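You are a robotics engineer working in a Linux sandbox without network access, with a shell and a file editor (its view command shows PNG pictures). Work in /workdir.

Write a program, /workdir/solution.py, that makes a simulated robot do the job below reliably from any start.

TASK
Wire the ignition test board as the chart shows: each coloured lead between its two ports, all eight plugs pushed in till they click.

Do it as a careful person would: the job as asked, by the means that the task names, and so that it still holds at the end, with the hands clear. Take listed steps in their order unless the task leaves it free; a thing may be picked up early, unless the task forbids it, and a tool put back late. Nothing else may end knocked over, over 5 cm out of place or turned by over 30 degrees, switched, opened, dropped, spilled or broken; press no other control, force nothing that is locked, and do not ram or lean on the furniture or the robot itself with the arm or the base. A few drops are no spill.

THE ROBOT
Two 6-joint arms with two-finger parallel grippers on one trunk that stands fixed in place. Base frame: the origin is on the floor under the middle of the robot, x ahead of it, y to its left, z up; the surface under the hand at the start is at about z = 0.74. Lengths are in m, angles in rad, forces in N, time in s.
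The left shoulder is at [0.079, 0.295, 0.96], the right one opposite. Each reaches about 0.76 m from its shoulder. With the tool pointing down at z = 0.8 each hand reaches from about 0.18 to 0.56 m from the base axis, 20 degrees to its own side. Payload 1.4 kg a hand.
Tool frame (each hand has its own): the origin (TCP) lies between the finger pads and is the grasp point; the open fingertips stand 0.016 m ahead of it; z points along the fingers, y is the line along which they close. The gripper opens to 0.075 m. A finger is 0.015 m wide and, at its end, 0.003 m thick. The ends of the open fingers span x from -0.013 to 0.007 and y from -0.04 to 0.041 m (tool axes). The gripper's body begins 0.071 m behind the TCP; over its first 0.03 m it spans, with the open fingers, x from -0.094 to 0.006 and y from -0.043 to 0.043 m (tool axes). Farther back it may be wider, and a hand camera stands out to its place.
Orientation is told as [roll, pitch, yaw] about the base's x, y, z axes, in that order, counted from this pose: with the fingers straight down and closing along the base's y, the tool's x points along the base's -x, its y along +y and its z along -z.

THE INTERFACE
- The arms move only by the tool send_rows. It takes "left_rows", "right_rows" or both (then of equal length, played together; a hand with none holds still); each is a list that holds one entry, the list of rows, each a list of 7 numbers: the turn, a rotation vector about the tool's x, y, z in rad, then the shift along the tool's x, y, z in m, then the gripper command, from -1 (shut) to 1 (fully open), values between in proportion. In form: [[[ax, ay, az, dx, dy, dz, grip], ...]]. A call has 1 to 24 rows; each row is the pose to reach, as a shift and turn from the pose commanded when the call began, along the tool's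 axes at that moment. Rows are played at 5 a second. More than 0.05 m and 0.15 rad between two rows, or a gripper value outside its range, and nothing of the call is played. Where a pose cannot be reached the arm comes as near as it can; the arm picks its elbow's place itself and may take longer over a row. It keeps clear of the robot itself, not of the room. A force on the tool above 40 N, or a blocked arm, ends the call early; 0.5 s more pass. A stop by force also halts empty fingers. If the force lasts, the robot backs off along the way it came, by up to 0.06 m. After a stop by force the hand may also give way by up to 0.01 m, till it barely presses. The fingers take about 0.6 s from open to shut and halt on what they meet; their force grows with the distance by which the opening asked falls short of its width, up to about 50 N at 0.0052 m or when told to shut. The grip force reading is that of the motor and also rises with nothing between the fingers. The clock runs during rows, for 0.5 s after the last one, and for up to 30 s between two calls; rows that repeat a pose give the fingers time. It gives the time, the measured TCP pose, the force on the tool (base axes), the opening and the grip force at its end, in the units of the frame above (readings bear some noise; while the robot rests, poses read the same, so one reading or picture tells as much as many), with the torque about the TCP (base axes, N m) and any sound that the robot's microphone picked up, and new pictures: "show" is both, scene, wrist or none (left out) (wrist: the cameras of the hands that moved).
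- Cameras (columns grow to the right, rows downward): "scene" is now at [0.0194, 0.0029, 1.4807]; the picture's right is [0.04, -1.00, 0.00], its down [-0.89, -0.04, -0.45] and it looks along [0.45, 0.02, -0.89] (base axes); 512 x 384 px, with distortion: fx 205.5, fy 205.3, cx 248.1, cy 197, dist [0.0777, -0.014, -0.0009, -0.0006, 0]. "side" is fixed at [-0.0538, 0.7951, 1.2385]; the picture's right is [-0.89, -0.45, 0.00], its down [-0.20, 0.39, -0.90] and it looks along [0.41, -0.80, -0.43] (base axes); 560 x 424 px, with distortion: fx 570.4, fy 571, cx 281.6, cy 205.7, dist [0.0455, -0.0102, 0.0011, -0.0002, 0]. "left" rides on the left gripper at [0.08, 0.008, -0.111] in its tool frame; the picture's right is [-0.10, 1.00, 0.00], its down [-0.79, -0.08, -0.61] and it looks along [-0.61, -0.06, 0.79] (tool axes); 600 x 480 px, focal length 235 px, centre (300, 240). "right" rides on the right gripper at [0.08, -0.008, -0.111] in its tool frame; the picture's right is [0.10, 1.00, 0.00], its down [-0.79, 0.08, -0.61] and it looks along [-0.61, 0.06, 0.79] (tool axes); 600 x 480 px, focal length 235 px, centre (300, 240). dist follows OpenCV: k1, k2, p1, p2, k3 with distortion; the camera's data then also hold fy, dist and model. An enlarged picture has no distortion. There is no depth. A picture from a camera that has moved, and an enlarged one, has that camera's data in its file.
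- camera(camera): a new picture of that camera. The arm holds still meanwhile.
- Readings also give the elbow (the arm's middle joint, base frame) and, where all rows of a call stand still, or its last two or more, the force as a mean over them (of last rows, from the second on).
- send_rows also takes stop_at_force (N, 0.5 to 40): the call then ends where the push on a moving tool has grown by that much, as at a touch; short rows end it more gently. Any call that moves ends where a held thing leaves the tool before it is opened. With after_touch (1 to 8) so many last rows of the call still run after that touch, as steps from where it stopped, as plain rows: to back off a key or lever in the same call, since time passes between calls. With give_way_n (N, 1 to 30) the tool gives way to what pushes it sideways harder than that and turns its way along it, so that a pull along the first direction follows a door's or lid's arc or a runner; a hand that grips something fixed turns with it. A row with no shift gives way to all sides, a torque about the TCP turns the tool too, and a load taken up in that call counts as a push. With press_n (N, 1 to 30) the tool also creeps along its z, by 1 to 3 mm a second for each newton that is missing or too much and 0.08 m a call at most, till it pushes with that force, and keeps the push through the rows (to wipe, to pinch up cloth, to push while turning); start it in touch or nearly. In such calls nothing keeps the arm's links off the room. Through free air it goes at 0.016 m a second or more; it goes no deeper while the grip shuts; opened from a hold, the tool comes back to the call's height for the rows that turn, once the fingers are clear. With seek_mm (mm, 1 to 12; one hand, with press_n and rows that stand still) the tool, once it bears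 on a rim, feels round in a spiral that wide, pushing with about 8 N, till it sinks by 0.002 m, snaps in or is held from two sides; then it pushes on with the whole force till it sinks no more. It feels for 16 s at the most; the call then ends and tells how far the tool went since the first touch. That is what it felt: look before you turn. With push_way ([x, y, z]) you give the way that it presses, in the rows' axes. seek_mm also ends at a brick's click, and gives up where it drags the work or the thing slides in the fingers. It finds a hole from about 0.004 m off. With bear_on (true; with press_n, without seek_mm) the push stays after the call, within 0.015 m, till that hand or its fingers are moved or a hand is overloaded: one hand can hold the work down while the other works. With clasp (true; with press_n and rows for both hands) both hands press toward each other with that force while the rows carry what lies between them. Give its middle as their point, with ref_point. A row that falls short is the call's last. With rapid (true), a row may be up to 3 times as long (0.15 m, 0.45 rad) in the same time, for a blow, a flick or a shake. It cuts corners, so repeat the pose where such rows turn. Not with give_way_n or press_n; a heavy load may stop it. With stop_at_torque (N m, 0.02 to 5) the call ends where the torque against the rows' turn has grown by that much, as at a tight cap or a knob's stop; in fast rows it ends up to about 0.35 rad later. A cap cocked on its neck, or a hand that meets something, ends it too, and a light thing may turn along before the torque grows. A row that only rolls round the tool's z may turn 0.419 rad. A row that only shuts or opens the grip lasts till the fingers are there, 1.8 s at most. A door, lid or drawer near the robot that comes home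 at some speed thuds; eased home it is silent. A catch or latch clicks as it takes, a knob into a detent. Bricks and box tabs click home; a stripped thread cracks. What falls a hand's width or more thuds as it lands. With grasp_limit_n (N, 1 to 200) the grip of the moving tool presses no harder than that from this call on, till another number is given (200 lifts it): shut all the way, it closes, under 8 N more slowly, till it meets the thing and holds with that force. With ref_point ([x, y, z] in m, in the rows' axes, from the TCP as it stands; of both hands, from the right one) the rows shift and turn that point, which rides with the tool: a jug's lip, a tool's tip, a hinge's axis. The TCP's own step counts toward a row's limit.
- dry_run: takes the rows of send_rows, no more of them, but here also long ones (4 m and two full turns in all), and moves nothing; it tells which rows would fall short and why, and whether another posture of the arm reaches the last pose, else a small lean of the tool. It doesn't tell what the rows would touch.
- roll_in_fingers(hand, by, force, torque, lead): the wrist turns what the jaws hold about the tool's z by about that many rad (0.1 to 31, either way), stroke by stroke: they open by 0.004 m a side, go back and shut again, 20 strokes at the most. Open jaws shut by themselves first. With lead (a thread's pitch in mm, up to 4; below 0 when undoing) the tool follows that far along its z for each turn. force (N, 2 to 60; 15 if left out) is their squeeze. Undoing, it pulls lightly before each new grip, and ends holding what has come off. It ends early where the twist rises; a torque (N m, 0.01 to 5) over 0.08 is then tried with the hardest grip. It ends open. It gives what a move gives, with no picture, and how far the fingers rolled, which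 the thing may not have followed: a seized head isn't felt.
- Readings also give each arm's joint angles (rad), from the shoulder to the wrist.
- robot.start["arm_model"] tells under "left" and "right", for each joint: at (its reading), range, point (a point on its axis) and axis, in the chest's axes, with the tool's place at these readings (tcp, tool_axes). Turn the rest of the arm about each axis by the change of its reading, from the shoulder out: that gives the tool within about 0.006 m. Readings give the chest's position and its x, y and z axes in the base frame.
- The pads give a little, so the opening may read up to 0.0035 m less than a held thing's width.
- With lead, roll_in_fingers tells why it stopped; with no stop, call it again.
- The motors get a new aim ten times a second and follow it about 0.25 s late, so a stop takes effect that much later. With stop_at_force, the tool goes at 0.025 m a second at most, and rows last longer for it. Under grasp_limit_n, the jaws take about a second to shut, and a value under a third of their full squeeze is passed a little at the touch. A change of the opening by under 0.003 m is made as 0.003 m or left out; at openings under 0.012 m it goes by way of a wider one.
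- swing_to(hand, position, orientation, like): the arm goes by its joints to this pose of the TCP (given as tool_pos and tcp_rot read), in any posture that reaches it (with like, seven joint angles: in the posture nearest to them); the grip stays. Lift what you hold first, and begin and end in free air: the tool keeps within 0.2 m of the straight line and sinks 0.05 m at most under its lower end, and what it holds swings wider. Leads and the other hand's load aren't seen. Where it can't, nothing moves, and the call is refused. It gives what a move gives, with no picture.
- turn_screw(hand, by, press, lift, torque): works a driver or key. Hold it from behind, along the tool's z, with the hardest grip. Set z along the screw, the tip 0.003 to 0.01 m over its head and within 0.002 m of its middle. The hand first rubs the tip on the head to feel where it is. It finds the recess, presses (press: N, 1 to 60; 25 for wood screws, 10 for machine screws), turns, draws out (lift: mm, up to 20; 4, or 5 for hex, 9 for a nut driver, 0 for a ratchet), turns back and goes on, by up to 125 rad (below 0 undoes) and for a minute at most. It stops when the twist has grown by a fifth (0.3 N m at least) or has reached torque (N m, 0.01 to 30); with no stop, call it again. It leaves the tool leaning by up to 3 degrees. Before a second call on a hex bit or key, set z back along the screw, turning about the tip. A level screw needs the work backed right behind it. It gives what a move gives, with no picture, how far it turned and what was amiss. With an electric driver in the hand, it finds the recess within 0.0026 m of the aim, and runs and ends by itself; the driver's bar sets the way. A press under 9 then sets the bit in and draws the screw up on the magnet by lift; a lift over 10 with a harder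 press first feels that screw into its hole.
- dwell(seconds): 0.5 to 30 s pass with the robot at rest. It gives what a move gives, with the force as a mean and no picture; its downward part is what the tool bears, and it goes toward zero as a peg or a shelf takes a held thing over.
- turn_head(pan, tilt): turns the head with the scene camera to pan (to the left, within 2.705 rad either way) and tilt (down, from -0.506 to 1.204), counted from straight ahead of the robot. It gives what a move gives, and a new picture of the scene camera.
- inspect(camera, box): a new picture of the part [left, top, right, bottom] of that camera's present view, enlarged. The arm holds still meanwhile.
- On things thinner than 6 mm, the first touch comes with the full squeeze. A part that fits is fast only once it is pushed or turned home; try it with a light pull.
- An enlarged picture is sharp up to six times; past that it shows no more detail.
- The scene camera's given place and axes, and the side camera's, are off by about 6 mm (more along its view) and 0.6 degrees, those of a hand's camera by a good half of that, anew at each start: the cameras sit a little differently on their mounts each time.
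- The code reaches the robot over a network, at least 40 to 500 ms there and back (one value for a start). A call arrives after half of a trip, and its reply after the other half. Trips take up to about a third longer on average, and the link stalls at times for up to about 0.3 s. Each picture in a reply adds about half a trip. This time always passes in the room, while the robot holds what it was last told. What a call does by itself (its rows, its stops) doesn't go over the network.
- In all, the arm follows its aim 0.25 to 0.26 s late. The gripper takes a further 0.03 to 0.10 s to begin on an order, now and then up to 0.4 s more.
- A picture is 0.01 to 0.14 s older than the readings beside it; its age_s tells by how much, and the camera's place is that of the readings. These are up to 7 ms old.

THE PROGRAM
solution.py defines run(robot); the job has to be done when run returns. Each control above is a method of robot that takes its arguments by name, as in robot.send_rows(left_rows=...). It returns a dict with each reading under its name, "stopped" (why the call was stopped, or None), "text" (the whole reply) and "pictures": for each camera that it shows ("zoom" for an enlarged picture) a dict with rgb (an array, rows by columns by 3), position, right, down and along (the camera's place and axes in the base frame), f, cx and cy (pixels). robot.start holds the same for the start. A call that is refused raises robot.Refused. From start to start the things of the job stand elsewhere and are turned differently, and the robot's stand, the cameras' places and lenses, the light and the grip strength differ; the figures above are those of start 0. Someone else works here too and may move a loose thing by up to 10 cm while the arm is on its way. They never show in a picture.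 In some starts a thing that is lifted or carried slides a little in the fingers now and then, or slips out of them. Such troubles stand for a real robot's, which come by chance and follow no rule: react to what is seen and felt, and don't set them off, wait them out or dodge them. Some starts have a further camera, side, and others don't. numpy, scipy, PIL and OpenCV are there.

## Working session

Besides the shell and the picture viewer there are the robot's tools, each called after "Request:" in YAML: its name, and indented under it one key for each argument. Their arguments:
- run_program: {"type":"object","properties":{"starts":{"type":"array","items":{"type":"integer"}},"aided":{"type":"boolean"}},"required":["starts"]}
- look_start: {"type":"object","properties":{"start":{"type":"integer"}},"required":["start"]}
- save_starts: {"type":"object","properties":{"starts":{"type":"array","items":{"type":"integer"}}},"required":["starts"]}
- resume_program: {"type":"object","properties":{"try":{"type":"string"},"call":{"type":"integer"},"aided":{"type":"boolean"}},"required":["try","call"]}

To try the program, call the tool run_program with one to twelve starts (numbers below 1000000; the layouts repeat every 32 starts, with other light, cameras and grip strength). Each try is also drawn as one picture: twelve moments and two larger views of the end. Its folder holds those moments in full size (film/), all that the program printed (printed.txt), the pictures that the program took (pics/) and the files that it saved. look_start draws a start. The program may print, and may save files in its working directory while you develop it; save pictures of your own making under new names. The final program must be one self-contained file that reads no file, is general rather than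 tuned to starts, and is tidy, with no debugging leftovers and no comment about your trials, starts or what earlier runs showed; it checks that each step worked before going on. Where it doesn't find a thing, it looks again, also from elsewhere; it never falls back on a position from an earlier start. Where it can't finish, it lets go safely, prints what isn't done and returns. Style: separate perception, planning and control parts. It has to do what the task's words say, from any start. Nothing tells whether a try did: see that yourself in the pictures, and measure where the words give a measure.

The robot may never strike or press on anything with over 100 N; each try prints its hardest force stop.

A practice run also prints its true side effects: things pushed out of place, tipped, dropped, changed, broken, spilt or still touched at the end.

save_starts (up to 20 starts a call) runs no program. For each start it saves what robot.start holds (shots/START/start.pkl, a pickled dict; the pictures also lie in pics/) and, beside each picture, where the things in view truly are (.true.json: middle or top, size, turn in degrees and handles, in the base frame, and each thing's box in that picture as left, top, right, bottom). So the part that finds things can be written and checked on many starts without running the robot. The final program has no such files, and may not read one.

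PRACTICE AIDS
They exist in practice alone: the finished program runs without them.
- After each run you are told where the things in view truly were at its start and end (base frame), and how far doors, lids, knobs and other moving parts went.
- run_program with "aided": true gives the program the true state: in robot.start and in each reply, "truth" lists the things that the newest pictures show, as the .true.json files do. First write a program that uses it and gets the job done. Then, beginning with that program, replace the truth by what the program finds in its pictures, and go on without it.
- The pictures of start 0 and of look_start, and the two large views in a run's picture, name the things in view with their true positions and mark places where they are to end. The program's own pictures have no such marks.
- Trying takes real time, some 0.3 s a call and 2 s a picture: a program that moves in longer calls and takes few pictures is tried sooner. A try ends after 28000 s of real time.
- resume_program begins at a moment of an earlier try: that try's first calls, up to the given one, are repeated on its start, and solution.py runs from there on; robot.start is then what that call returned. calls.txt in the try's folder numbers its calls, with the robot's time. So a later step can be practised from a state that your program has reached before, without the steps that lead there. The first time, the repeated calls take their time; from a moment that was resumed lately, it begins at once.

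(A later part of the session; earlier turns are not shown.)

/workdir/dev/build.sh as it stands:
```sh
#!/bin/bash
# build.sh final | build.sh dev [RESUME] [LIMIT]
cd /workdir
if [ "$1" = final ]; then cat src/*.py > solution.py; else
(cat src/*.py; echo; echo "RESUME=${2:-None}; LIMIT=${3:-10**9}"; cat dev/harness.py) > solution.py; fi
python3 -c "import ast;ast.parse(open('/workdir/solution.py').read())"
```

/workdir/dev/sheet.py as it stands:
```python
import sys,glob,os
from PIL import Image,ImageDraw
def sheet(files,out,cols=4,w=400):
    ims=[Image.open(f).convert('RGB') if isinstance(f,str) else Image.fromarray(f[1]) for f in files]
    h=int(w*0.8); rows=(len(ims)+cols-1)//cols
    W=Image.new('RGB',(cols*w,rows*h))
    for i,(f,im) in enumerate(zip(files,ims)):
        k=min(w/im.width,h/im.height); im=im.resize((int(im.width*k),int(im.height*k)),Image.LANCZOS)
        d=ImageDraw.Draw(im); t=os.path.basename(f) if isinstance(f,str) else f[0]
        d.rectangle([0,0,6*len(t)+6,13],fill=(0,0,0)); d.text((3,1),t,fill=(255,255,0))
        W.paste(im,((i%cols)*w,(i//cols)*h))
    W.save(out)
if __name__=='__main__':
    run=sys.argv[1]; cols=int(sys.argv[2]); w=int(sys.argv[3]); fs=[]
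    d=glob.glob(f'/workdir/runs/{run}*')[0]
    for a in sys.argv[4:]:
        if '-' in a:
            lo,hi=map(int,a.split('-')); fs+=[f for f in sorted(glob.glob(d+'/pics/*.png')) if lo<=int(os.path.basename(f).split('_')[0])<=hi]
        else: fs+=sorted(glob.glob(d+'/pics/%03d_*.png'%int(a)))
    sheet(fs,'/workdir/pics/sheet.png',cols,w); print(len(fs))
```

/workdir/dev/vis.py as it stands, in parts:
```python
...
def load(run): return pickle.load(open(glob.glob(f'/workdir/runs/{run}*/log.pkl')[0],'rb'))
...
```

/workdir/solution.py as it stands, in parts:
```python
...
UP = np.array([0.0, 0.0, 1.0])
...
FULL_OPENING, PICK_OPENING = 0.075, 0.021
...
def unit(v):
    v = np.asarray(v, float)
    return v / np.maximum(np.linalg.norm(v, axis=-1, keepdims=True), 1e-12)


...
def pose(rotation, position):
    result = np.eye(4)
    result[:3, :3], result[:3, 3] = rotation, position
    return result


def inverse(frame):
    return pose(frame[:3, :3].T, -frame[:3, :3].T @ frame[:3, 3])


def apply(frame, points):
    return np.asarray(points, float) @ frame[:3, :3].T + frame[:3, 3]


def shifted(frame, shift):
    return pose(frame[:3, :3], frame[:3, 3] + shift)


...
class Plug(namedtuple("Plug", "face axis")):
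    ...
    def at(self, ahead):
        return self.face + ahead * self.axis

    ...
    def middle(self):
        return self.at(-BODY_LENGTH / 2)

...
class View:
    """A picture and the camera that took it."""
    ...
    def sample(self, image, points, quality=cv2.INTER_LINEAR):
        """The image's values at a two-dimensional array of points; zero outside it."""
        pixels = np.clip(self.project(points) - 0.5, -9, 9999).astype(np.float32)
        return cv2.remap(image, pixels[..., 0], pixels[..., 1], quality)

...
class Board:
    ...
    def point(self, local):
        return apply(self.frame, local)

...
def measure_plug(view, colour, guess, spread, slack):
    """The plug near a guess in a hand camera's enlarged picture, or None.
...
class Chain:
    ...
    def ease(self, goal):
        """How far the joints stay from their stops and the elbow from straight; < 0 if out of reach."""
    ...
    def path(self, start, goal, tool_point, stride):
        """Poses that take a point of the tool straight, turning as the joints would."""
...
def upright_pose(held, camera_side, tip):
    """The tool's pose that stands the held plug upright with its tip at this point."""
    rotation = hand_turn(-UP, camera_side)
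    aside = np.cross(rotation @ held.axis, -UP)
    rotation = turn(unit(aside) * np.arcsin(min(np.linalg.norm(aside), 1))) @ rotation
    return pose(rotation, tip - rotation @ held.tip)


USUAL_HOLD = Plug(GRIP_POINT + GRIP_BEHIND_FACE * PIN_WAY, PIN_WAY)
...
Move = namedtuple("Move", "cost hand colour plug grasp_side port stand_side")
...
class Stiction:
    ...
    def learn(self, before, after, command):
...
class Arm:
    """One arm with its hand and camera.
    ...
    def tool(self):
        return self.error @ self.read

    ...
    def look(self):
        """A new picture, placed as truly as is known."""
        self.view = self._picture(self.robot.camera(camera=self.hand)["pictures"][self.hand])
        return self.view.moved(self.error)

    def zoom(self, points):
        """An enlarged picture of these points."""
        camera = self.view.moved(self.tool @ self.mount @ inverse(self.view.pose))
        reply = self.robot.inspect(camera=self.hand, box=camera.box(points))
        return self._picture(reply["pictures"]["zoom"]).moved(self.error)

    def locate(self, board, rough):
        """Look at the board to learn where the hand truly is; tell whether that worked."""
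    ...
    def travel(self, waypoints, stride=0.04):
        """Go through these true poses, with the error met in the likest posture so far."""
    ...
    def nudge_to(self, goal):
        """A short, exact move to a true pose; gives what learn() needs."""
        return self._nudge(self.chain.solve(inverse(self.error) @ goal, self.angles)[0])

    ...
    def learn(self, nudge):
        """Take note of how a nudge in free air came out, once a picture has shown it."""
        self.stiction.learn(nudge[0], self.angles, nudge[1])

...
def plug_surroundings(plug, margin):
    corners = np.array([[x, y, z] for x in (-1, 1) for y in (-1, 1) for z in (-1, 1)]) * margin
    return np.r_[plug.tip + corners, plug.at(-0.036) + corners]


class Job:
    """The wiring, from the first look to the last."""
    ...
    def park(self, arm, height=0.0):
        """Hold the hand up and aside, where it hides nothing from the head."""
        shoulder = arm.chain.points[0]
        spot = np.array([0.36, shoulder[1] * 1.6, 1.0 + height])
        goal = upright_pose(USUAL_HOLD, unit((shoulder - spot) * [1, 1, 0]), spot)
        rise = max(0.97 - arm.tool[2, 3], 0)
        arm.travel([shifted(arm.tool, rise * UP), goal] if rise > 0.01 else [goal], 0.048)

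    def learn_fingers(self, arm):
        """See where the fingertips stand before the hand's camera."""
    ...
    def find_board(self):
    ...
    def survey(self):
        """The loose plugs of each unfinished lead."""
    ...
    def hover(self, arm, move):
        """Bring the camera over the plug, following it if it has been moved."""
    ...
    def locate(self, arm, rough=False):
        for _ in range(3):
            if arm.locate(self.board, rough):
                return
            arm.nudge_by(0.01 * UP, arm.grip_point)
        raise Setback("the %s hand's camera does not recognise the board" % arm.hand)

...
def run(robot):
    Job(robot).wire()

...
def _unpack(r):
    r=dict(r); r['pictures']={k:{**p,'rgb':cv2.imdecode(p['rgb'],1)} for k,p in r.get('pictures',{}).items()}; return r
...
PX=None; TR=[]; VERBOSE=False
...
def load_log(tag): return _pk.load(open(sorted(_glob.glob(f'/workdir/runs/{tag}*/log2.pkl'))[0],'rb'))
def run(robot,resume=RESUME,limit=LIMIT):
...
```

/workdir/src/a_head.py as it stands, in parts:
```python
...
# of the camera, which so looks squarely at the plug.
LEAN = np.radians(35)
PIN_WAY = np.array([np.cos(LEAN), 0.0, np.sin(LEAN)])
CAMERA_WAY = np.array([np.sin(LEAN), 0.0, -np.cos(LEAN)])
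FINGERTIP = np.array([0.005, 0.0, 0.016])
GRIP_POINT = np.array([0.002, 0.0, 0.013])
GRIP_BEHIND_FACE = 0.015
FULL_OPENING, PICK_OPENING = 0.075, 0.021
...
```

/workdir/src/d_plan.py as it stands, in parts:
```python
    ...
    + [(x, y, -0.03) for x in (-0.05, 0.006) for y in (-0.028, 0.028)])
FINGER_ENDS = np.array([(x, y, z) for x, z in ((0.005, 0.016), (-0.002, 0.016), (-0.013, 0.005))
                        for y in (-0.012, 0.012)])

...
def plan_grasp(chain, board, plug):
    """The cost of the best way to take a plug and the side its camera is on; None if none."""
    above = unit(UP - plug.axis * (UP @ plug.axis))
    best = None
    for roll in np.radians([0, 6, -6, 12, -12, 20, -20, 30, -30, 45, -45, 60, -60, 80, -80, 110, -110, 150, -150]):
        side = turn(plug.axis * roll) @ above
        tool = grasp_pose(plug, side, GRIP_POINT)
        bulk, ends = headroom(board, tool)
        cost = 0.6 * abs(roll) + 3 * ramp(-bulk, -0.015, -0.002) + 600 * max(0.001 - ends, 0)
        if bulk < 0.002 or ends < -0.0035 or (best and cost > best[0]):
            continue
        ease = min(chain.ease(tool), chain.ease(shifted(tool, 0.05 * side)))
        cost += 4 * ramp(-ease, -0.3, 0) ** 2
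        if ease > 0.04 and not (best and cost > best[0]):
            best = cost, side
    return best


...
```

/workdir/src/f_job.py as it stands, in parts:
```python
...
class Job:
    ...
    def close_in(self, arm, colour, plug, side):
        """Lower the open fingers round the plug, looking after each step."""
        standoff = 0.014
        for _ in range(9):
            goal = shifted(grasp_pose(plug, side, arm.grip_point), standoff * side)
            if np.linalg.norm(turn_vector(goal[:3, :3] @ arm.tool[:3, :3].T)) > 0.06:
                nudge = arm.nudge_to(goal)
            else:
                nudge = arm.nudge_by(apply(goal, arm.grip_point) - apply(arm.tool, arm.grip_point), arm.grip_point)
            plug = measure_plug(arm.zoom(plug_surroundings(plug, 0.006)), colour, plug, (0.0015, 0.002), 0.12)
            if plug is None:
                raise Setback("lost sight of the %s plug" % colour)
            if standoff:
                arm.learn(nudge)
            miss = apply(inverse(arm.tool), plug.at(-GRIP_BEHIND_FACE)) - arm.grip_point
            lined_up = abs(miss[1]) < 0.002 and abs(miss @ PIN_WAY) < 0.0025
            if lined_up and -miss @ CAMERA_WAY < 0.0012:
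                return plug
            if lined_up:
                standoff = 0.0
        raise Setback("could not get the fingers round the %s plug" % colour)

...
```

View /workdir/runs/016_start0/film.png

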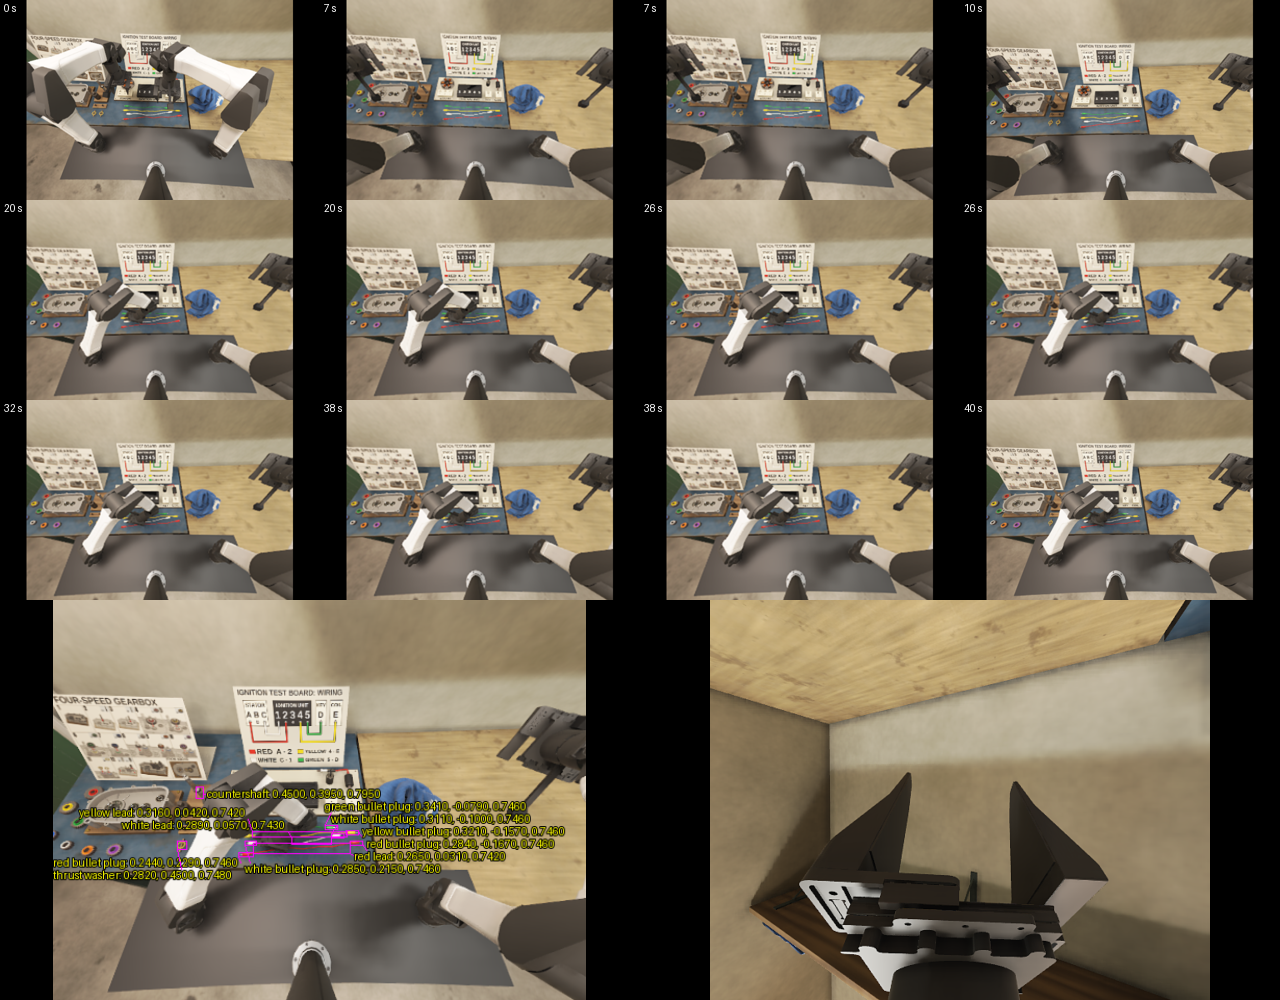

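```bash
cd /workdir && cat > dev/exp1.py <<'EOF'

def _run(robot):
    job=Job(robot); L,R=job.arms['left'],job.arms['right']
    L.opening=PICK_OPENING
    # left hand: fingers down, closing along base y ; right camera looks at it from the right
    L.travel([pose(np.diag([-1.,1,-1]),[0.36,0.12,0.93])])
    cam_side=np.array([0,-1.,0])
    goal=upright_pose(USUAL_HOLD,cam_side,np.array([0.39,-0.06,0.93]))
    print(R.chain.ease(goal))
    R.travel([goal])
    R.look(); L.look()
    pts=apply(L.tool,[[x,0,z] for x in (-.11,.03) for z in (-.11,.03)])
    R.zoom(pts)
    pts=apply(L.tool,[[x,0,z] for x in (-.04,.02) for z in (-.03,.03)])
    R.zoom(pts)
EOF
dev/build.sh dev; cat dev/exp1.py >> solution.py; python3 - <<'EOF'
import sys; sys.path.insert(0,'/workdir')
import solution as S, numpy as np, pickle
st=pickle.load(open('/workdir/shots/0/start.pkl','rb'))
class R: start=st
a=S.Arm(R,'right')
for side in ([0,-1,0],[-.3,-1,0],[-.5,-1,0]):
  for p in ([0.39,-0.06,0.93],[0.45,-0.02,0.93],[0.5,-0.02,0.93]):
    print(side,p,a.chain.ease(S.upright_pose(S.USUAL_HOLD,S.unit(side),np.array(p))))
print(S.apply(S.inverse(a.chain.tool),a.chain.points).round(4), (a.chain.axes@a.chain.tool[:3,:3]).round(3))
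EOF
```

```text
[0, -1, 0] [0.39, -0.06, 0.93] 0.6567082915675535
[0, -1, 0] [0.45, -0.02, 0.93] 0.6753483051578435
[0, -1, 0] [0.5, -0.02, 0.93] 0.6075487586319392
[-0.3, -1, 0] [0.39, -0.06, 0.93] 0.85237520916354
[-0.3, -1, 0] [0.45, -0.02, 0.93] 0.8759212779367156
[-0.3, -1, 0] [0.5, -0.02, 0.93] 0.8434044388308973
[-0.5, -1, 0] [0.39, -0.06, 0.93] 0.9031828681594396
[-0.5, -1, 0] [0.45, -0.02, 0.93] 1.0294341949518824
[-0.5, -1, 0] [0.5, -0.02, 0.93] 0.9890965679996282
[[ 2.124e-01 -2.589e-01  6.910e-02]
 [ 1.981e-01 -2.447e-01  2.830e-02]
 [ 1.320e-01 -1.794e-01 -2.188e-01]
 [-4.430e-02 -2.000e-04 -2.403e-01]
 [-7.160e-02  2.820e-02 -1.662e-01]
 [-4.400e-02  0.000e+00 -1.310e-01]] [[-0.007 -0.001 -1.   ]
 [ 0.713  0.701 -0.006]
 [ 0.713  0.701 -0.006]
 [ 0.713  0.701 -0.006]
 [ 0.701 -0.713 -0.   ]
 [ 0.    -0.     1.   ]]
```

```bash
cd /workdir && sed -i 's/\[0.36,0.12,0.93\]/[0.38,0.10,0.88]/; s/\[0.39,-0.06,0.93\]/[0.40,-0.03,0.96]/' dev/exp1.py && dev/build.sh dev; cat dev/exp1.py >> solution.py
```

```text
(no output)
```

Request:
run_program:
  starts: [0]
  aided: true

```text
start 0: the program ran to its end; ended at 9 s after 6 calls; force stops 0; side effects: none; picture: runs/017_start0/film.png
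truly, at the start (base frame, m): red lead middle [0.265, 0.031, 0.742]; red bullet plug middle [0.245, 0.229, 0.746], turned 7.0 degrees; red bullet plug middle [0.285, -0.167, 0.746], turned -174.0 degrees; white lead middle [0.289, 0.057, 0.743]; white bullet plug middle [0.285, 0.215, 0.746], turned 178.0 degrees; white bullet plug middle [0.311, -0.1, 0.746], turned 13.0 degrees; yellow lead middle [0.316, 0.042, 0.742]; yellow bullet plug middle [0.312, 0.241, 0.746], turned 155.0 degrees; yellow bullet plug middle [0.321, -0.156, 0.746], turned 179.0 degrees; green lead middle [0.344, 0.08, 0.742]; green bullet plug middle [0.347, 0.239, 0.746], turned 0.0 degrees; green bullet plug middle [0.341, -0.079, 0.746], turned 13.0 degrees; countershaft middle [0.45, 0.395, 0.795], turned 90.0 degrees; case dowel middle [0.34, 0.4, 0.754], turned 90.0 degrees; thrust washer middle [0.282, 0.4, 0.748], turned 90.0 degrees; shift drum middle [0.4, 0.445, 0.791], turned 90.0 degrees
truly, at the end (base frame, m): red lead middle [0.265, 0.031, 0.742]; red bullet plug middle [0.245, 0.229, 0.746], turned 7.0 degrees; red bullet plug middle [0.285, -0.167, 0.746], turned -174.0 degrees; white lead middle [0.289, 0.057, 0.743]; white bullet plug middle [0.285, 0.215, 0.746], turned 178.0 degrees; white bullet plug middle [0.311, -0.1, 0.746], turned 13.0 degrees; yellow lead middle [0.316, 0.042, 0.742]; yellow bullet plug middle [0.312, 0.241, 0.746], turned 155.0 degrees; yellow bullet plug middle [0.321, -0.156, 0.746], turned 179.0 degrees; green lead middle [0.344, 0.08, 0.742]; green bullet plug middle [0.347, 0.239, 0.746], turned 0.0 degrees; green bullet plug middle [0.341, -0.079, 0.746], turned 13.0 degrees; countershaft middle [0.45, 0.395, 0.795], turned 90.0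 degrees; case dowel middle [0.34, 0.4, 0.754], turned 90.0 degrees; thrust washer middle [0.282, 0.4, 0.748], turned 90.0 degrees; wiring chart middle [0.729, 0.065, 0.873], turned -90.0 degrees
0.6880082652145807
```

```bash
cd /workdir && cat > dev/t17.py <<'EOF'
import sys; sys.path.insert(0,'/workdir'); sys.path.insert(0,'/workdir/dev')
import solution as S, numpy as np, cv2
from sheet import sheet
L=S.load_log('017')
S.run(None,resume=('017',10))
tool=S.JOB.arms['left'].tool
out=[]
for n in (3,5,6):
    v=S.View(list(S._unpack(L[n][2])['pictures'].values())[0])
    if n==3: out.append(('wide',v.rgb.astype(np.uint8))); continue
    st=0.00025 if n==5 else 0.0001
    xs=np.arange(-.11,.03,st) if n==5 else np.arange(-.04,.02,st); zs=np.arange(-.11,.03,st) if n==5 else np.arange(-.03,.03,st)
    P=np.stack([*np.meshgrid(xs,zs)],-1); P=np.stack([P[...,0],np.full(P.shape[:2],-.012),P[...,1]],-1)
    im=np.clip(v.sample(v.rgb,S.apply(tool,P))*1.6,0,255).astype(np.uint8).copy()
    for x in np.arange(-.11,.031,.01):
        for z in np.arange(-.11,.031,.01):
            c=(int((x-xs[0])/st),int((z-zs[0])/st)); cv2.circle(im,c,4 if abs(x)+abs(z)<1e-6 else 1,(255,0,0),-1)
    out.append((str(n),im))
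sheet(out,'/workdir/dev/out.png',3,560)
EOF
python3 dev/t17.py
```

```text
0.6880082652145807
```

View /workdir/dev/out.png

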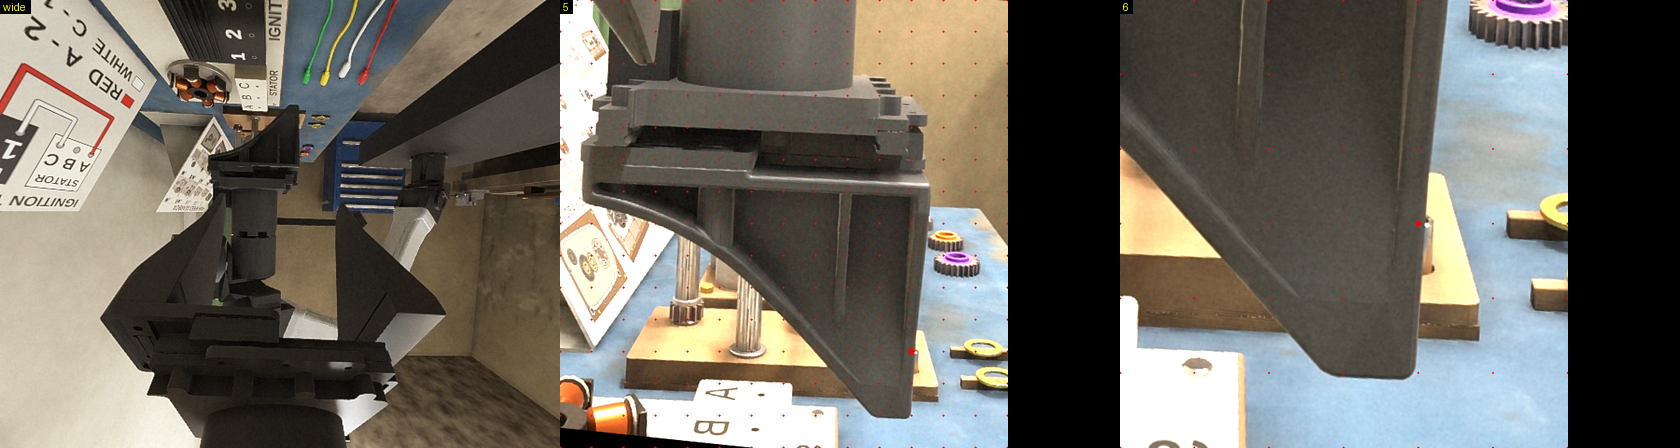

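```bash
cd /workdir && cat > dev/exp1.py <<'EOF'

def _run(robot):
    job=Job(robot)
    for arm in job.arms.values(): job.learn_fingers(arm)
    job.find_board(); B=job.board
    for hand,sg in (('left',1),('right',-1)):
        arm=job.arms[hand]; arm.opening=PICK_OPENING
        for k,p in enumerate((15,25,31,38)):
            a=np.radians(p); z=np.array([0,sg*np.sin(a),-np.cos(a)]); x=np.array([0,sg*np.cos(a),np.sin(a)])
            R=np.c_[x,np.cross(z,x),z]
            spot=B.point([0.05,sg*0.06,0])
            g=pose(R,spot+0.035*UP)
            arm.travel([shifted(g,0.05*UP),g] if k==0 else [g])
            arm.locate(B,True)
            h=max(-(R@np.array(c))[2] for c in ([-.006,0,.016],[-.094,0,-.049]))
            g=pose(R,spot+(h-0.007)*UP-R@arm.finger_shift)
            arm.nudge_to(g); ok=arm.locate(B,False)
            t=arm.tool; o=apply(t,arm.finger_shift)
            print(hand,ok,'pitch %.2f roll %.2f'%(np.degrees(np.arcsin(t[2,0])),np.degrees(np.arcsin(t[2,1]))),'h %.2f'%((o[2]-B.top)*1e3),'model %.1f'%(h*1e3),PX.last.get(hand+'_ft_force'))
        job.park(arm)
EOF
dev/build.sh dev; cat dev/exp1.py >> solution.py
```

```text
(no output)
```

Request:
run_program:
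  starts: [0]

```text
start 0: the program ran to its end; ended at 32 s after 21 calls; force stops 1, the hardest at 40 N; side effects: none; picture: runs/018_start0/film.png
truly, at the start (base frame, m): red lead middle [0.265, 0.031, 0.742]; red bullet plug middle [0.245, 0.229, 0.746], turned 7.0 degrees; red bullet plug middle [0.285, -0.167, 0.746], turned -174.0 degrees; white lead middle [0.289, 0.057, 0.743]; white bullet plug middle [0.285, 0.215, 0.746], turned 178.0 degrees; white bullet plug middle [0.311, -0.1, 0.746], turned 13.0 degrees; yellow lead middle [0.316, 0.042, 0.742]; yellow bullet plug middle [0.312, 0.241, 0.746], turned 155.0 degrees; yellow bullet plug middle [0.321, -0.156, 0.746], turned 179.0 degrees; green lead middle [0.344, 0.08, 0.742]; green bullet plug middle [0.347, 0.239, 0.746], turned 0.0 degrees; green bullet plug middle [0.341, -0.079, 0.746], turned 13.0 degrees; countershaft middle [0.45, 0.395, 0.795], turned 90.0 degrees; case dowel middle [0.34, 0.4, 0.754], turned 90.0 degrees; thrust washer middle [0.282, 0.4, 0.748], turned 90.0 degrees; shift drum middle [0.4, 0.445, 0.791], turned 90.0 degrees
truly, at the end (base frame, m): red lead middle [0.265, 0.031, 0.742]; red bullet plug middle [0.245, 0.229, 0.746], turned 7.0 degrees; red bullet plug middle [0.285, -0.167, 0.746], turned -174.0 degrees; white lead middle [0.289, 0.057, 0.743]; white bullet plug middle [0.285, 0.215, 0.746], turned 178.0 degrees; white bullet plug middle [0.311, -0.1, 0.746], turned 13.0 degrees; yellow lead middle [0.316, 0.042, 0.742]; yellow bullet plug middle [0.312, 0.241, 0.746], turned 155.0 degrees; yellow bullet plug middle [0.321, -0.156, 0.746], turned 179.0 degrees; green lead middle [0.344, 0.08, 0.742]; green bullet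 plug middle [0.347, 0.239, 0.746], turned 0.0 degrees; green bullet plug middle [0.341, -0.079, 0.746], turned 13.0 degrees; wiring chart middle [0.729, 0.065, 0.873], turned -90.0 degrees; countershaft middle [0.45, 0.395, 0.795], turned 90.0 degrees; case dowel middle [0.34, 0.4, 0.754], turned 90.0 degrees; main shaft middle [0.5, 0.445, 0.803], turned 90.0 degrees
left False pitch 15.33 roll 0.51 h 19.27 model 17.0 None
left False pitch 24.10 roll 1.50 h 19.84 model 17.0 None
left True pitch 27.91 roll 5.07 h 21.34 model 16.8 None
 21 Traceback (most recent call last):
  File "solution.py", line 1429, in run
    try: _run(PX)
         ~~~~^^^^
  File "solution.py", line 1447, in _run
    arm.travel([shifted(g,0.05*UP),g] if k==0 else [g])
    ~~~~~~~~~~^^^^^^^^^^^^^^^^^^^^^^^^^^^^^^^^^^^^^^^^^
  File "solution.py", line 1033, in travel
    raise Setback("the %s arm was stopped on its way" % self.hand)
<run_path>.Setback: the left arm was stopped on its way
```

```bash
cd /workdir && cat runs/018_start0/trace.txt | head -12; python3 dev/pics.py 018 10,12,14,16,18,20
```

```text
  2 fingers [-1.0 3.0 -0.5]
  4 fingers [2.4 1.8 -5.8]
 10  loc  err[1.1 8.8 1.7][0.3 -0.6 -0.3] w[5 5 5 5 5 5]
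 12  NOLOC  err[1.4 8.9 1.6][0.3 -0.6 -0.3] w[5 5 5 5 5 5]
 13 TXT ['left hand out of reach, approached as far as the arm can: row 2 (row 2: joint 4 at its end (1 is at the shoulder); short by 0.006 m and 0.035 rad)']
 14  NOLOC  err[1.2 8.9 1.6][0.3 -0.6 -0.3] w[5 5 5 5 5 5]
 16  NOLOC  err[1.3 8.9 1.6][0.3 -0.6 -0.3] w[5 5 5 5 5 5]
 17 TXT ['left hand out of reach, approached as far as the arm can: row 2 (row 2: joint 4 at its end (1 is at the shoulder); short by 0.015 m and 0.052 rad)']
 18  NOLOC  err[1.3 8.9 1.6][0.3 -0.6 -0.3] w[5 5 5 5 5 5]
 20  loc 
 21 TXT ['left hand out of reach, approached as far as the arm can: row 2 (row 2: joint 4 at its end (1 is at the shoulder); short by 0.007 m and 0.052 rad)', 'stopped in row 3 (left hand): the force on the tool passed its limit at 40 N (the readings are from after the stop); the commanded pose is now the measured one']
 21 SETBACK the left arm was stopped on its way
```

View /workdir/dev/out.png

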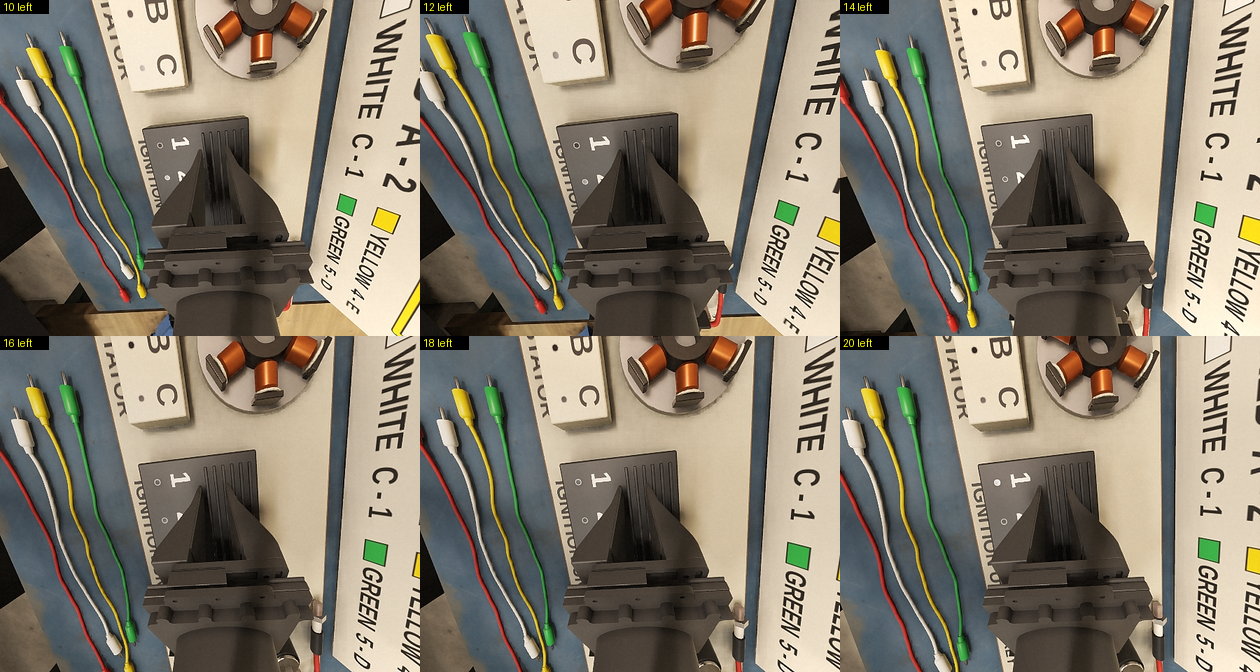

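```bash
cd /workdir && cat > dev/exp1.py <<'EOF'

def _run(robot):
    job=Job(robot)
    for arm in job.arms.values(): job.learn_fingers(arm)
    job.find_board(); B=job.board
    loose=job.survey()
    for hand,sg,col in (('left',1,'white'),('right',-1,'red')):
        arm=job.arms[hand]
        plug=max((s.plug for s in loose[col]),key=lambda p:sg*p.face[1])
        move=Move(0,hand,col,plug,UP,'A',UP); ST.update(move=move,held=None)
        plug,side=job.hover(arm,move)
        for k,p in enumerate((18,26,30,33)):
            a=np.radians(p); h=unit(plug.axis*[1,1,0]); z=h*np.sin(a)-UP*np.cos(a); x=h*np.cos(a)+UP*np.sin(a)
            R=np.c_[x,np.cross(z,x),z]
            for up in (0.008,-0.006):
                tip=plug.at(-0.02)-0.006*UP+up*UP
                g=pose(R,tip-R@(arm.finger_shift+[-.006,0,.016]))
                nd=arm.nudge_to(g)
                plug=measure_plug(arm.zoom(plug_surroundings(plug,0.006)),col,plug._replace(axis=h),(0.002,0.003),0.05) or plug
                if up>0: arm.learn(nd)
                f=PX.log[-2][2][hand+'_ft_force']
                t=arm.tool; o=apply(t,arm.finger_shift)
                print(hand,up,'pitch %.2f roll %.2f'%(np.degrees(np.arcsin(t[2,0])),np.degrees(np.arcsin(t[2,1]))),'h %.2f'%((o[2]-plug.middle[2]+.006)*1e3),'plug z %.1f dip %.1f'%(plug.middle[2]*1e3,-57.3*plug.axis[2]),f)
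        job.park(arm)
EOF
dev/build.sh dev; cat dev/exp1.py >> solution.py
```

```text
(no output)
```

Request:
run_program:
  starts: [0]
  aided: true

```text
start 0: the program ran to its end; ended at 75 s after 54 calls; force stops 0; side effects: none; picture: runs/019_start0/film.png
truly, at the start (base frame, m): red lead middle [0.265, 0.031, 0.742]; red bullet plug middle [0.245, 0.229, 0.746], turned 7.0 degrees; red bullet plug middle [0.285, -0.167, 0.746], turned -174.0 degrees; white lead middle [0.289, 0.057, 0.743]; white bullet plug middle [0.285, 0.215, 0.746], turned 178.0 degrees; white bullet plug middle [0.311, -0.1, 0.746], turned 13.0 degrees; yellow lead middle [0.316, 0.042, 0.742]; yellow bullet plug middle [0.312, 0.241, 0.746], turned 155.0 degrees; yellow bullet plug middle [0.321, -0.156, 0.746], turned 179.0 degrees; green lead middle [0.344, 0.08, 0.742]; green bullet plug middle [0.347, 0.239, 0.746], turned 0.0 degrees; green bullet plug middle [0.341, -0.079, 0.746], turned 13.0 degrees; countershaft middle [0.45, 0.395, 0.795], turned 90.0 degrees; case dowel middle [0.34, 0.4, 0.754], turned 90.0 degrees; thrust washer middle [0.282, 0.4, 0.748], turned 90.0 degrees; shift drum middle [0.4, 0.445, 0.791], turned 90.0 degrees
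truly, at the end (base frame, m): red lead middle [0.265, 0.031, 0.742]; red bullet plug middle [0.245, 0.229, 0.746], turned 7.0 degrees; red bullet plug middle [0.285, -0.167, 0.746], turned -174.0 degrees; white lead middle [0.289, 0.057, 0.743]; white bullet plug middle [0.285, 0.215, 0.746], turned 178.0 degrees; white bullet plug middle [0.311, -0.1, 0.746], turned 13.0 degrees; yellow lead middle [0.316, 0.042, 0.742]; yellow bullet plug middle [0.312, 0.241, 0.746], turned 155.0 degrees; yellow bullet plug middle [0.321, -0.156, 0.746], turned 180.0 degrees; green lead middle [0.344, 0.08, 0.742]; green bullet plug middle [0.347, 0.239, 0.746], turned 0.0 degrees; green bullet plug middle [0.341, -0.079, 0.746], turned 13.0 degrees; shift drum middle [0.4, 0.445, 0.791], turned 90.0 degrees; countershaft middle [0.45, 0.395, 0.795], turned 90.0 degrees; case dowel middle [0.34, 0.45, 0.754], turned 90.0 degrees; main shaft middle [0.5, 0.445, 0.803], turned 90.0 degrees
left 0.008 pitch 18.18 roll 0.05 h 25.62 plug z 745.6 dip -0.4 [0.5, 0.3, 0.8]
left -0.006 pitch 18.64 roll 0.64 h 20.62 plug z 745.1 dip -0.3 [-0.4, -0.6, 8.3]
left 0.008 pitch 25.86 roll 0.39 h 26.34 plug z 745.5 dip -1.0 [-1.3, 1.5, 0.9]
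left -0.006 pitch 26.17 roll -0.13 h 20.78 plug z 744.9 dip -0.9 [-1.3, -1.8, 9.3]
left 0.008 pitch 30.37 roll -0.52 h 23.59 plug z 745.7 dip -0.1 [1.6, -0.3, -1.1]
left -0.006 pitch 30.67 roll -0.23 h 20.63 plug z 744.8 dip 0.0 [-1.5, -1.5, 8.2]
left 0.008 pitch 32.64 roll -0.04 h 23.01 plug z 745.8 dip -0.3 [-0.2, 1.1, -0.2]
left -0.006 pitch 34.10 roll -0.05 h 20.41 plug z 745.5 dip -0.3 [-1.1, -1.4, 6.1]
right 0.008 pitch 17.98 roll 0.20 h 25.07 plug z 746.2 dip -0.9 [0.5, 1.6, -1.7]
right -0.006 pitch 18.00 roll -0.13 h 19.37 plug z 745.5 dip -1.2 [-1.0, 2.1, 8.3]
right 0.008 pitch 26.10 roll -0.01 h 24.15 plug z 746.7 dip -0.3 [0.2, -1.3, 0.1]
right -0.006 pitch 26.34 roll 0.02 h 20.01 plug z 746.1 dip -0.7 [-0.1, -0.6, 4.8]
right 0.008 pitch 29.95 roll -0.11 h 24.36 plug z 747.0 dip -0.2 [-1.7, -2.8, 1.6]
right -0.006 pitch 30.26 roll -0.03 h 19.79 plug z 746.5 dip -0.5 [-1.0, -0.3, 7.3]
right 0.008 pitch 32.97 roll -0.26 h 23.61 plug z 747.2 dip -0.1 [-0.1, -2.9, 1.2]
right -0.006 pitch 33.60 roll 0.34 h 19.68 plug z 746.9 dip -0.2 [0.7, 0.6, 2.6]
```

```bash
cd /workdir && python3 - <<'EOF'
import re
def sub(f,a,b):
    s=open(f).read(); assert s.count(a)==1,(f,a,s.count(a)); open(f,'w').write(s.replace(a,b))
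sub('src/a_head.py','np.radians(35)','np.radians(33)')
sub('src/a_head.py','GRIP_POINT = np.array([0.002, 0.0, 0.013])\nGRIP_BEHIND_FACE = 0.015','GRIP_POINT = np.array([-0.0017, 0.0, 0.0158])\nGRIP_BEHIND_FACE = 0.017')
sub('src/d_plan.py','''FINGER_ENDS = np.array([(x, y, z) for x, z in ((0.005, 0.016), (-0.002, 0.016), (-0.013, 0.005))
                        for y in (-0.012, 0.012)])''','''FINGER_ENDS = np.array([(x, y * side, z) for side in (-1, 1) for x, y, z in (
    (0.005, 0.012, 0.016), (-0.009, 0.012, 0.018), (-0.094, 0.043, -0.046))])''')
sub('src/d_plan.py','600 * max(0.001 - ends, 0)','600 * max(-0.0005 - ends, 0)')
sub('src/f_job.py','''        standoff = 0.014
        for _ in range(9):''','''        standoff, touches = 0.012, 0
        for _ in range(10):''')
sub('src/f_job.py','''            lined_up = abs(miss[1]) < 0.002 and abs(miss @ PIN_WAY) < 0.0025
            if lined_up and -miss @ CAMERA_WAY < 0.0012:
                return plug
            if lined_up:
                standoff = 0.0
''','''            lined_up = max(abs(miss[1]), abs(miss @ PIN_WAY)) < (0.0017 if standoff else 0.0025)
            touches += not standoff
            if lined_up and -miss @ CAMERA_WAY < min(0.0005 + 0.001 * touches, 0.0035):
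                return plug
            standoff = 0.0 if lined_up else max(standoff, 0.006)
''')
EOF
cat > dev/ed.py <<'EOF'
def sub(f,a,b):
    f='/workdir/'+f; s=open(f).read(); assert s.count(a)==1,(f,a,s.count(a)); open(f,'w').write(s.replace(a,b))
def between(f,a,b,new):
    f='/workdir/'+f; s=open(f).read(); assert s.count(a)==1,(f,a,s.count(a)); i=s.index(a); j=s.index(b,i+1) if b else len(s); open(f,'w').write(s[:i]+new+s[j:])
EOF
dev/build.sh dev None 70
```

```text
(no output)
```

Request:
run_program:
  starts: [0]
  aided: true

```text
start 0: the program ran to its end; ended at 97 s after 70 calls; force stops 0; side effects: ig white lead b is still touched; ig white lead is still touched; picture: runs/020_start0/film.png
truly, at the start (base frame, m): red lead middle [0.265, 0.031, 0.742]; red bullet plug middle [0.245, 0.229, 0.746], turned 7.0 degrees; red bullet plug middle [0.285, -0.167, 0.746], turned -174.0 degrees; white lead middle [0.289, 0.057, 0.743]; white bullet plug middle [0.285, 0.215, 0.746], turned 178.0 degrees; white bullet plug middle [0.311, -0.1, 0.746], turned 13.0 degrees; yellow lead middle [0.316, 0.042, 0.742]; yellow bullet plug middle [0.312, 0.241, 0.746], turned 155.0 degrees; yellow bullet plug middle [0.321, -0.156, 0.746], turned 179.0 degrees; green lead middle [0.344, 0.08, 0.742]; green bullet plug middle [0.347, 0.239, 0.746], turned 0.0 degrees; green bullet plug middle [0.341, -0.079, 0.746], turned 13.0 degrees; countershaft middle [0.45, 0.395, 0.795], turned 90.0 degrees; case dowel middle [0.34, 0.4, 0.754], turned 90.0 degrees; thrust washer middle [0.282, 0.4, 0.748], turned 90.0 degrees; shift drum middle [0.4, 0.445, 0.791], turned 90.0 degrees
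truly, at the end (base frame, m): red lead middle [0.265, 0.031, 0.742]; red bullet plug middle [0.245, 0.229, 0.746], turned 7.0 degrees; red bullet plug middle [0.285, -0.167, 0.746], turned -174.0 degrees; white lead middle [0.443, 0.173, 0.876]; white bullet plug middle [0.433, 0.212, 0.786], turned -157.0 degrees; white bullet plug middle [0.433, 0.141, 0.792], turned -89.0 degrees; yellow lead middle [0.317, 0.042, 0.742]; yellow bullet plug middle [0.312, 0.241, 0.746], turned 179.0 degrees; yellow bullet plug middle [0.321, -0.156, 0.746], turned 13.0 degrees; green lead middle [0.344, 0.08, 0.742]; green bullet plug middle [0.347, 0.239, 0.746], turned 0.0 degrees; green bullet plug middle [0.341, -0.079, 0.746], turned 54.0 degrees; countershaft middle [0.45, 0.395, 0.795], turned 90.0 degrees; case dowel middle [0.34, 0.4, 0.754], turned 90.0 degrees; thrust washer middle [0.282, 0.4, 0.748], turned 90.0 degrees; shift drum middle [0.4, 0.445, 0.791], turned 90.0 degrees
The white lead is in port C.
```

```bash
cd /workdir && cut -c1-170 runs/020_start0/trace.txt | head -70
```

```text
  2 fingers [-1.0 3.1 -0.6]
  4 fingers [2.4 1.8 -5.8]
 10 CHOOSE t=7 left white C 1.48 [-148.7 144.9 -33.9] hd90 dip0 truth-err[-0.2 0.7 0.1] dip0 side [-0.00 0.00 1.00] [-1.00 -0.01 0.00]
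 13  loc  err[0.5 4.9 2.5][0.2 -0.6 -0.5] w[5 5 5 5 5 5]
 14  plug [-148.8 144.8 -33.5] hd89 dip-1 sh0.94 truth-err[-0.1 0.7 0.5] dip0 miss(pin,y,cam) [-3.5 -4.0 -48.8]
 16  plug [-149.1 143.5 -33.5] hd88 dip-0 sh0.99 truth-err[-0.4 -0.6 0.5] dip0 miss(pin,y,cam) [-4.1 0.9 -10.9]
 18  plug [-149.0 143.5 -33.5] hd88 dip-0 sh0.97 truth-err[-0.3 -0.7 0.5] dip0 miss(pin,y,cam) [-1.2 2.1 -11.6]
 20  plug [-148.6 144.3 -33.3] hd89 dip-1 sh0.97 truth-err[0.0 0.1 0.7] dip0 miss(pin,y,cam) [1.4 -1.1 -11.7]
 22  plug [-148.9 144.2 -33.7] hd89 dip-0 sh0.97 truth-err[-0.2 0.1 0.3] dip0 miss(pin,y,cam) [-0.8 -0.5 -0.9]
 23  grip 0.0 0.0102
 25  held [-0.6 0.1 -0.7] ang [0.3 -1.0] sh0.90 w10.2 truth-err[0.1 0.0 1.0] dip-1
 27  loc tip(short,lat,z)[4.7 -1.0 20.9] tilt[-0.7 1.2] err[-2.8 2.7 -0.2][1.2 -0.2 0.1] w[3 7 2 1 1 1]
 28  held [-0.7 -0.0 -1.2] ang [0.0 -0.1] sh0.97 w10.2 truth-err[0.5 0.6 -0.1] dip89
 30  loc tip(short,lat,z)[1.3 -0.8 2.1] tilt[-0.7 0.0]
 32  loc tip(short,lat,z)[0.2 -0.3 2.3] tilt[-0.4 -0.0]
 34  loc tip(short,lat,z)[0.6 0.3 -2.1] tilt[-1.0 0.1]
 35  press [-0 -0 -5] [1.4, 0.5, 3.4] [-1.8 -0.4 1.2]
 36  press [-0 -0 -9] [6.7, -0.7, 3.6] [-3.3 0.2 -1.7]
 37  press [-0 -0 -13] [-0.6, 1.1, 13.5] [-4.3 1.5 -1.6]
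 38 TXT ['heard: snap', 'stopped in row 1 (left hand): the arm was blocked; the commanded pose is now the measured one']
 38  press [-0 -0 -16] [3.1, 0.1, -1.9] [-1.1 1.2 0.1]
 39  press [0 0 0] [0.3, 0.1, -0.6] [-1.7 0.4 -0.4]
 40  loc tip(short,lat,z)[0.8 -0.1 -14.4] tilt[-1.1 0.2]
 41  grip 0.021 0.0211
 45 CHOOSE t=61 left white 1 -19.84 [-113.5 -23.4 -19.9] hd-132 dip51 truth-err[-0.4 -0.1 3.6] dip34 side [-0.52 -0.58 0.63] [-1.00 -0.01 0.00]
 47  loc  err[5.9 2.4 -0.7][1.1 -0.7 -0.2] w[1 6 4 1 1 2]
 48  plug [-110.4 -22.1 -24.8] hd-137 dip25 sh0.89 truth-err[1.3 0.3 0.7] dip34 miss(pin,y,cam) [3.0 0.1 -54.9]
 50  plug [-110.7 -23.3 -24.9] hd-137 dip31 sh0.72 truth-err[1.1 -0.7 0.1] dip34 miss(pin,y,cam) [-6.4 -6.5 -14.4]
 52  plug [-110.8 -24.1 -24.5] hd-137 dip33 sh0.94 truth-err[1.0 -1.5 0.3] dip34 miss(pin,y,cam) [-0.6 -1.7 -10.9]
 54  plug [-109.9 -22.8 -24.4] hd-137 dip33 sh0.96 truth-err[2.0 -0.1 0.4] dip34 miss(pin,y,cam) [-1.1 0.4 -0.7]
 55  grip 0.0 0.0109
 57  held [-0.8 -0.2 -0.6] ang [0.5 -2.2] sh0.88 w10.9 truth-err[1.0 -1.3 0.1] dip33
 59  loc tip(short,lat,z)[7.4 -0.9 21.5] tilt[-1.7 0.3] err[-2.0 3.0 -0.5][1.3 -0.3 0.0] w[2 7 3 2 5 3]
 60  held [-0.8 -0.1 -0.8] ang [-0.2 -2.2] sh0.96 w10.9 truth-err[-0.1 -0.2 -0.4] dip89
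 62  loc tip(short,lat,z)[0.1 -1.9 5.5] tilt[-0.1 0.0]
 64  loc tip(short,lat,z)[-0.4 -1.4 2.7] tilt[-0.3 0.3]
 66  loc tip(short,lat,z)[-0.0 -0.1 3.1] tilt[-0.3 0.4]
 68  loc tip(short,lat,z)[0.0 0.2 -1.6] tilt[-1.0 0.9]
 69  press [-0 -0 -5] [-0.4, 1.2, 4.2] [-2.3 0.4 -0.3]
 70  press [-0 -0 -9] [2.2, -0.5, 8.5] [-3.6 -0.2 -2.3]
 70 ended
```

```bash
cd /workdir && dev/build.sh dev
```

```text
(no output)
```

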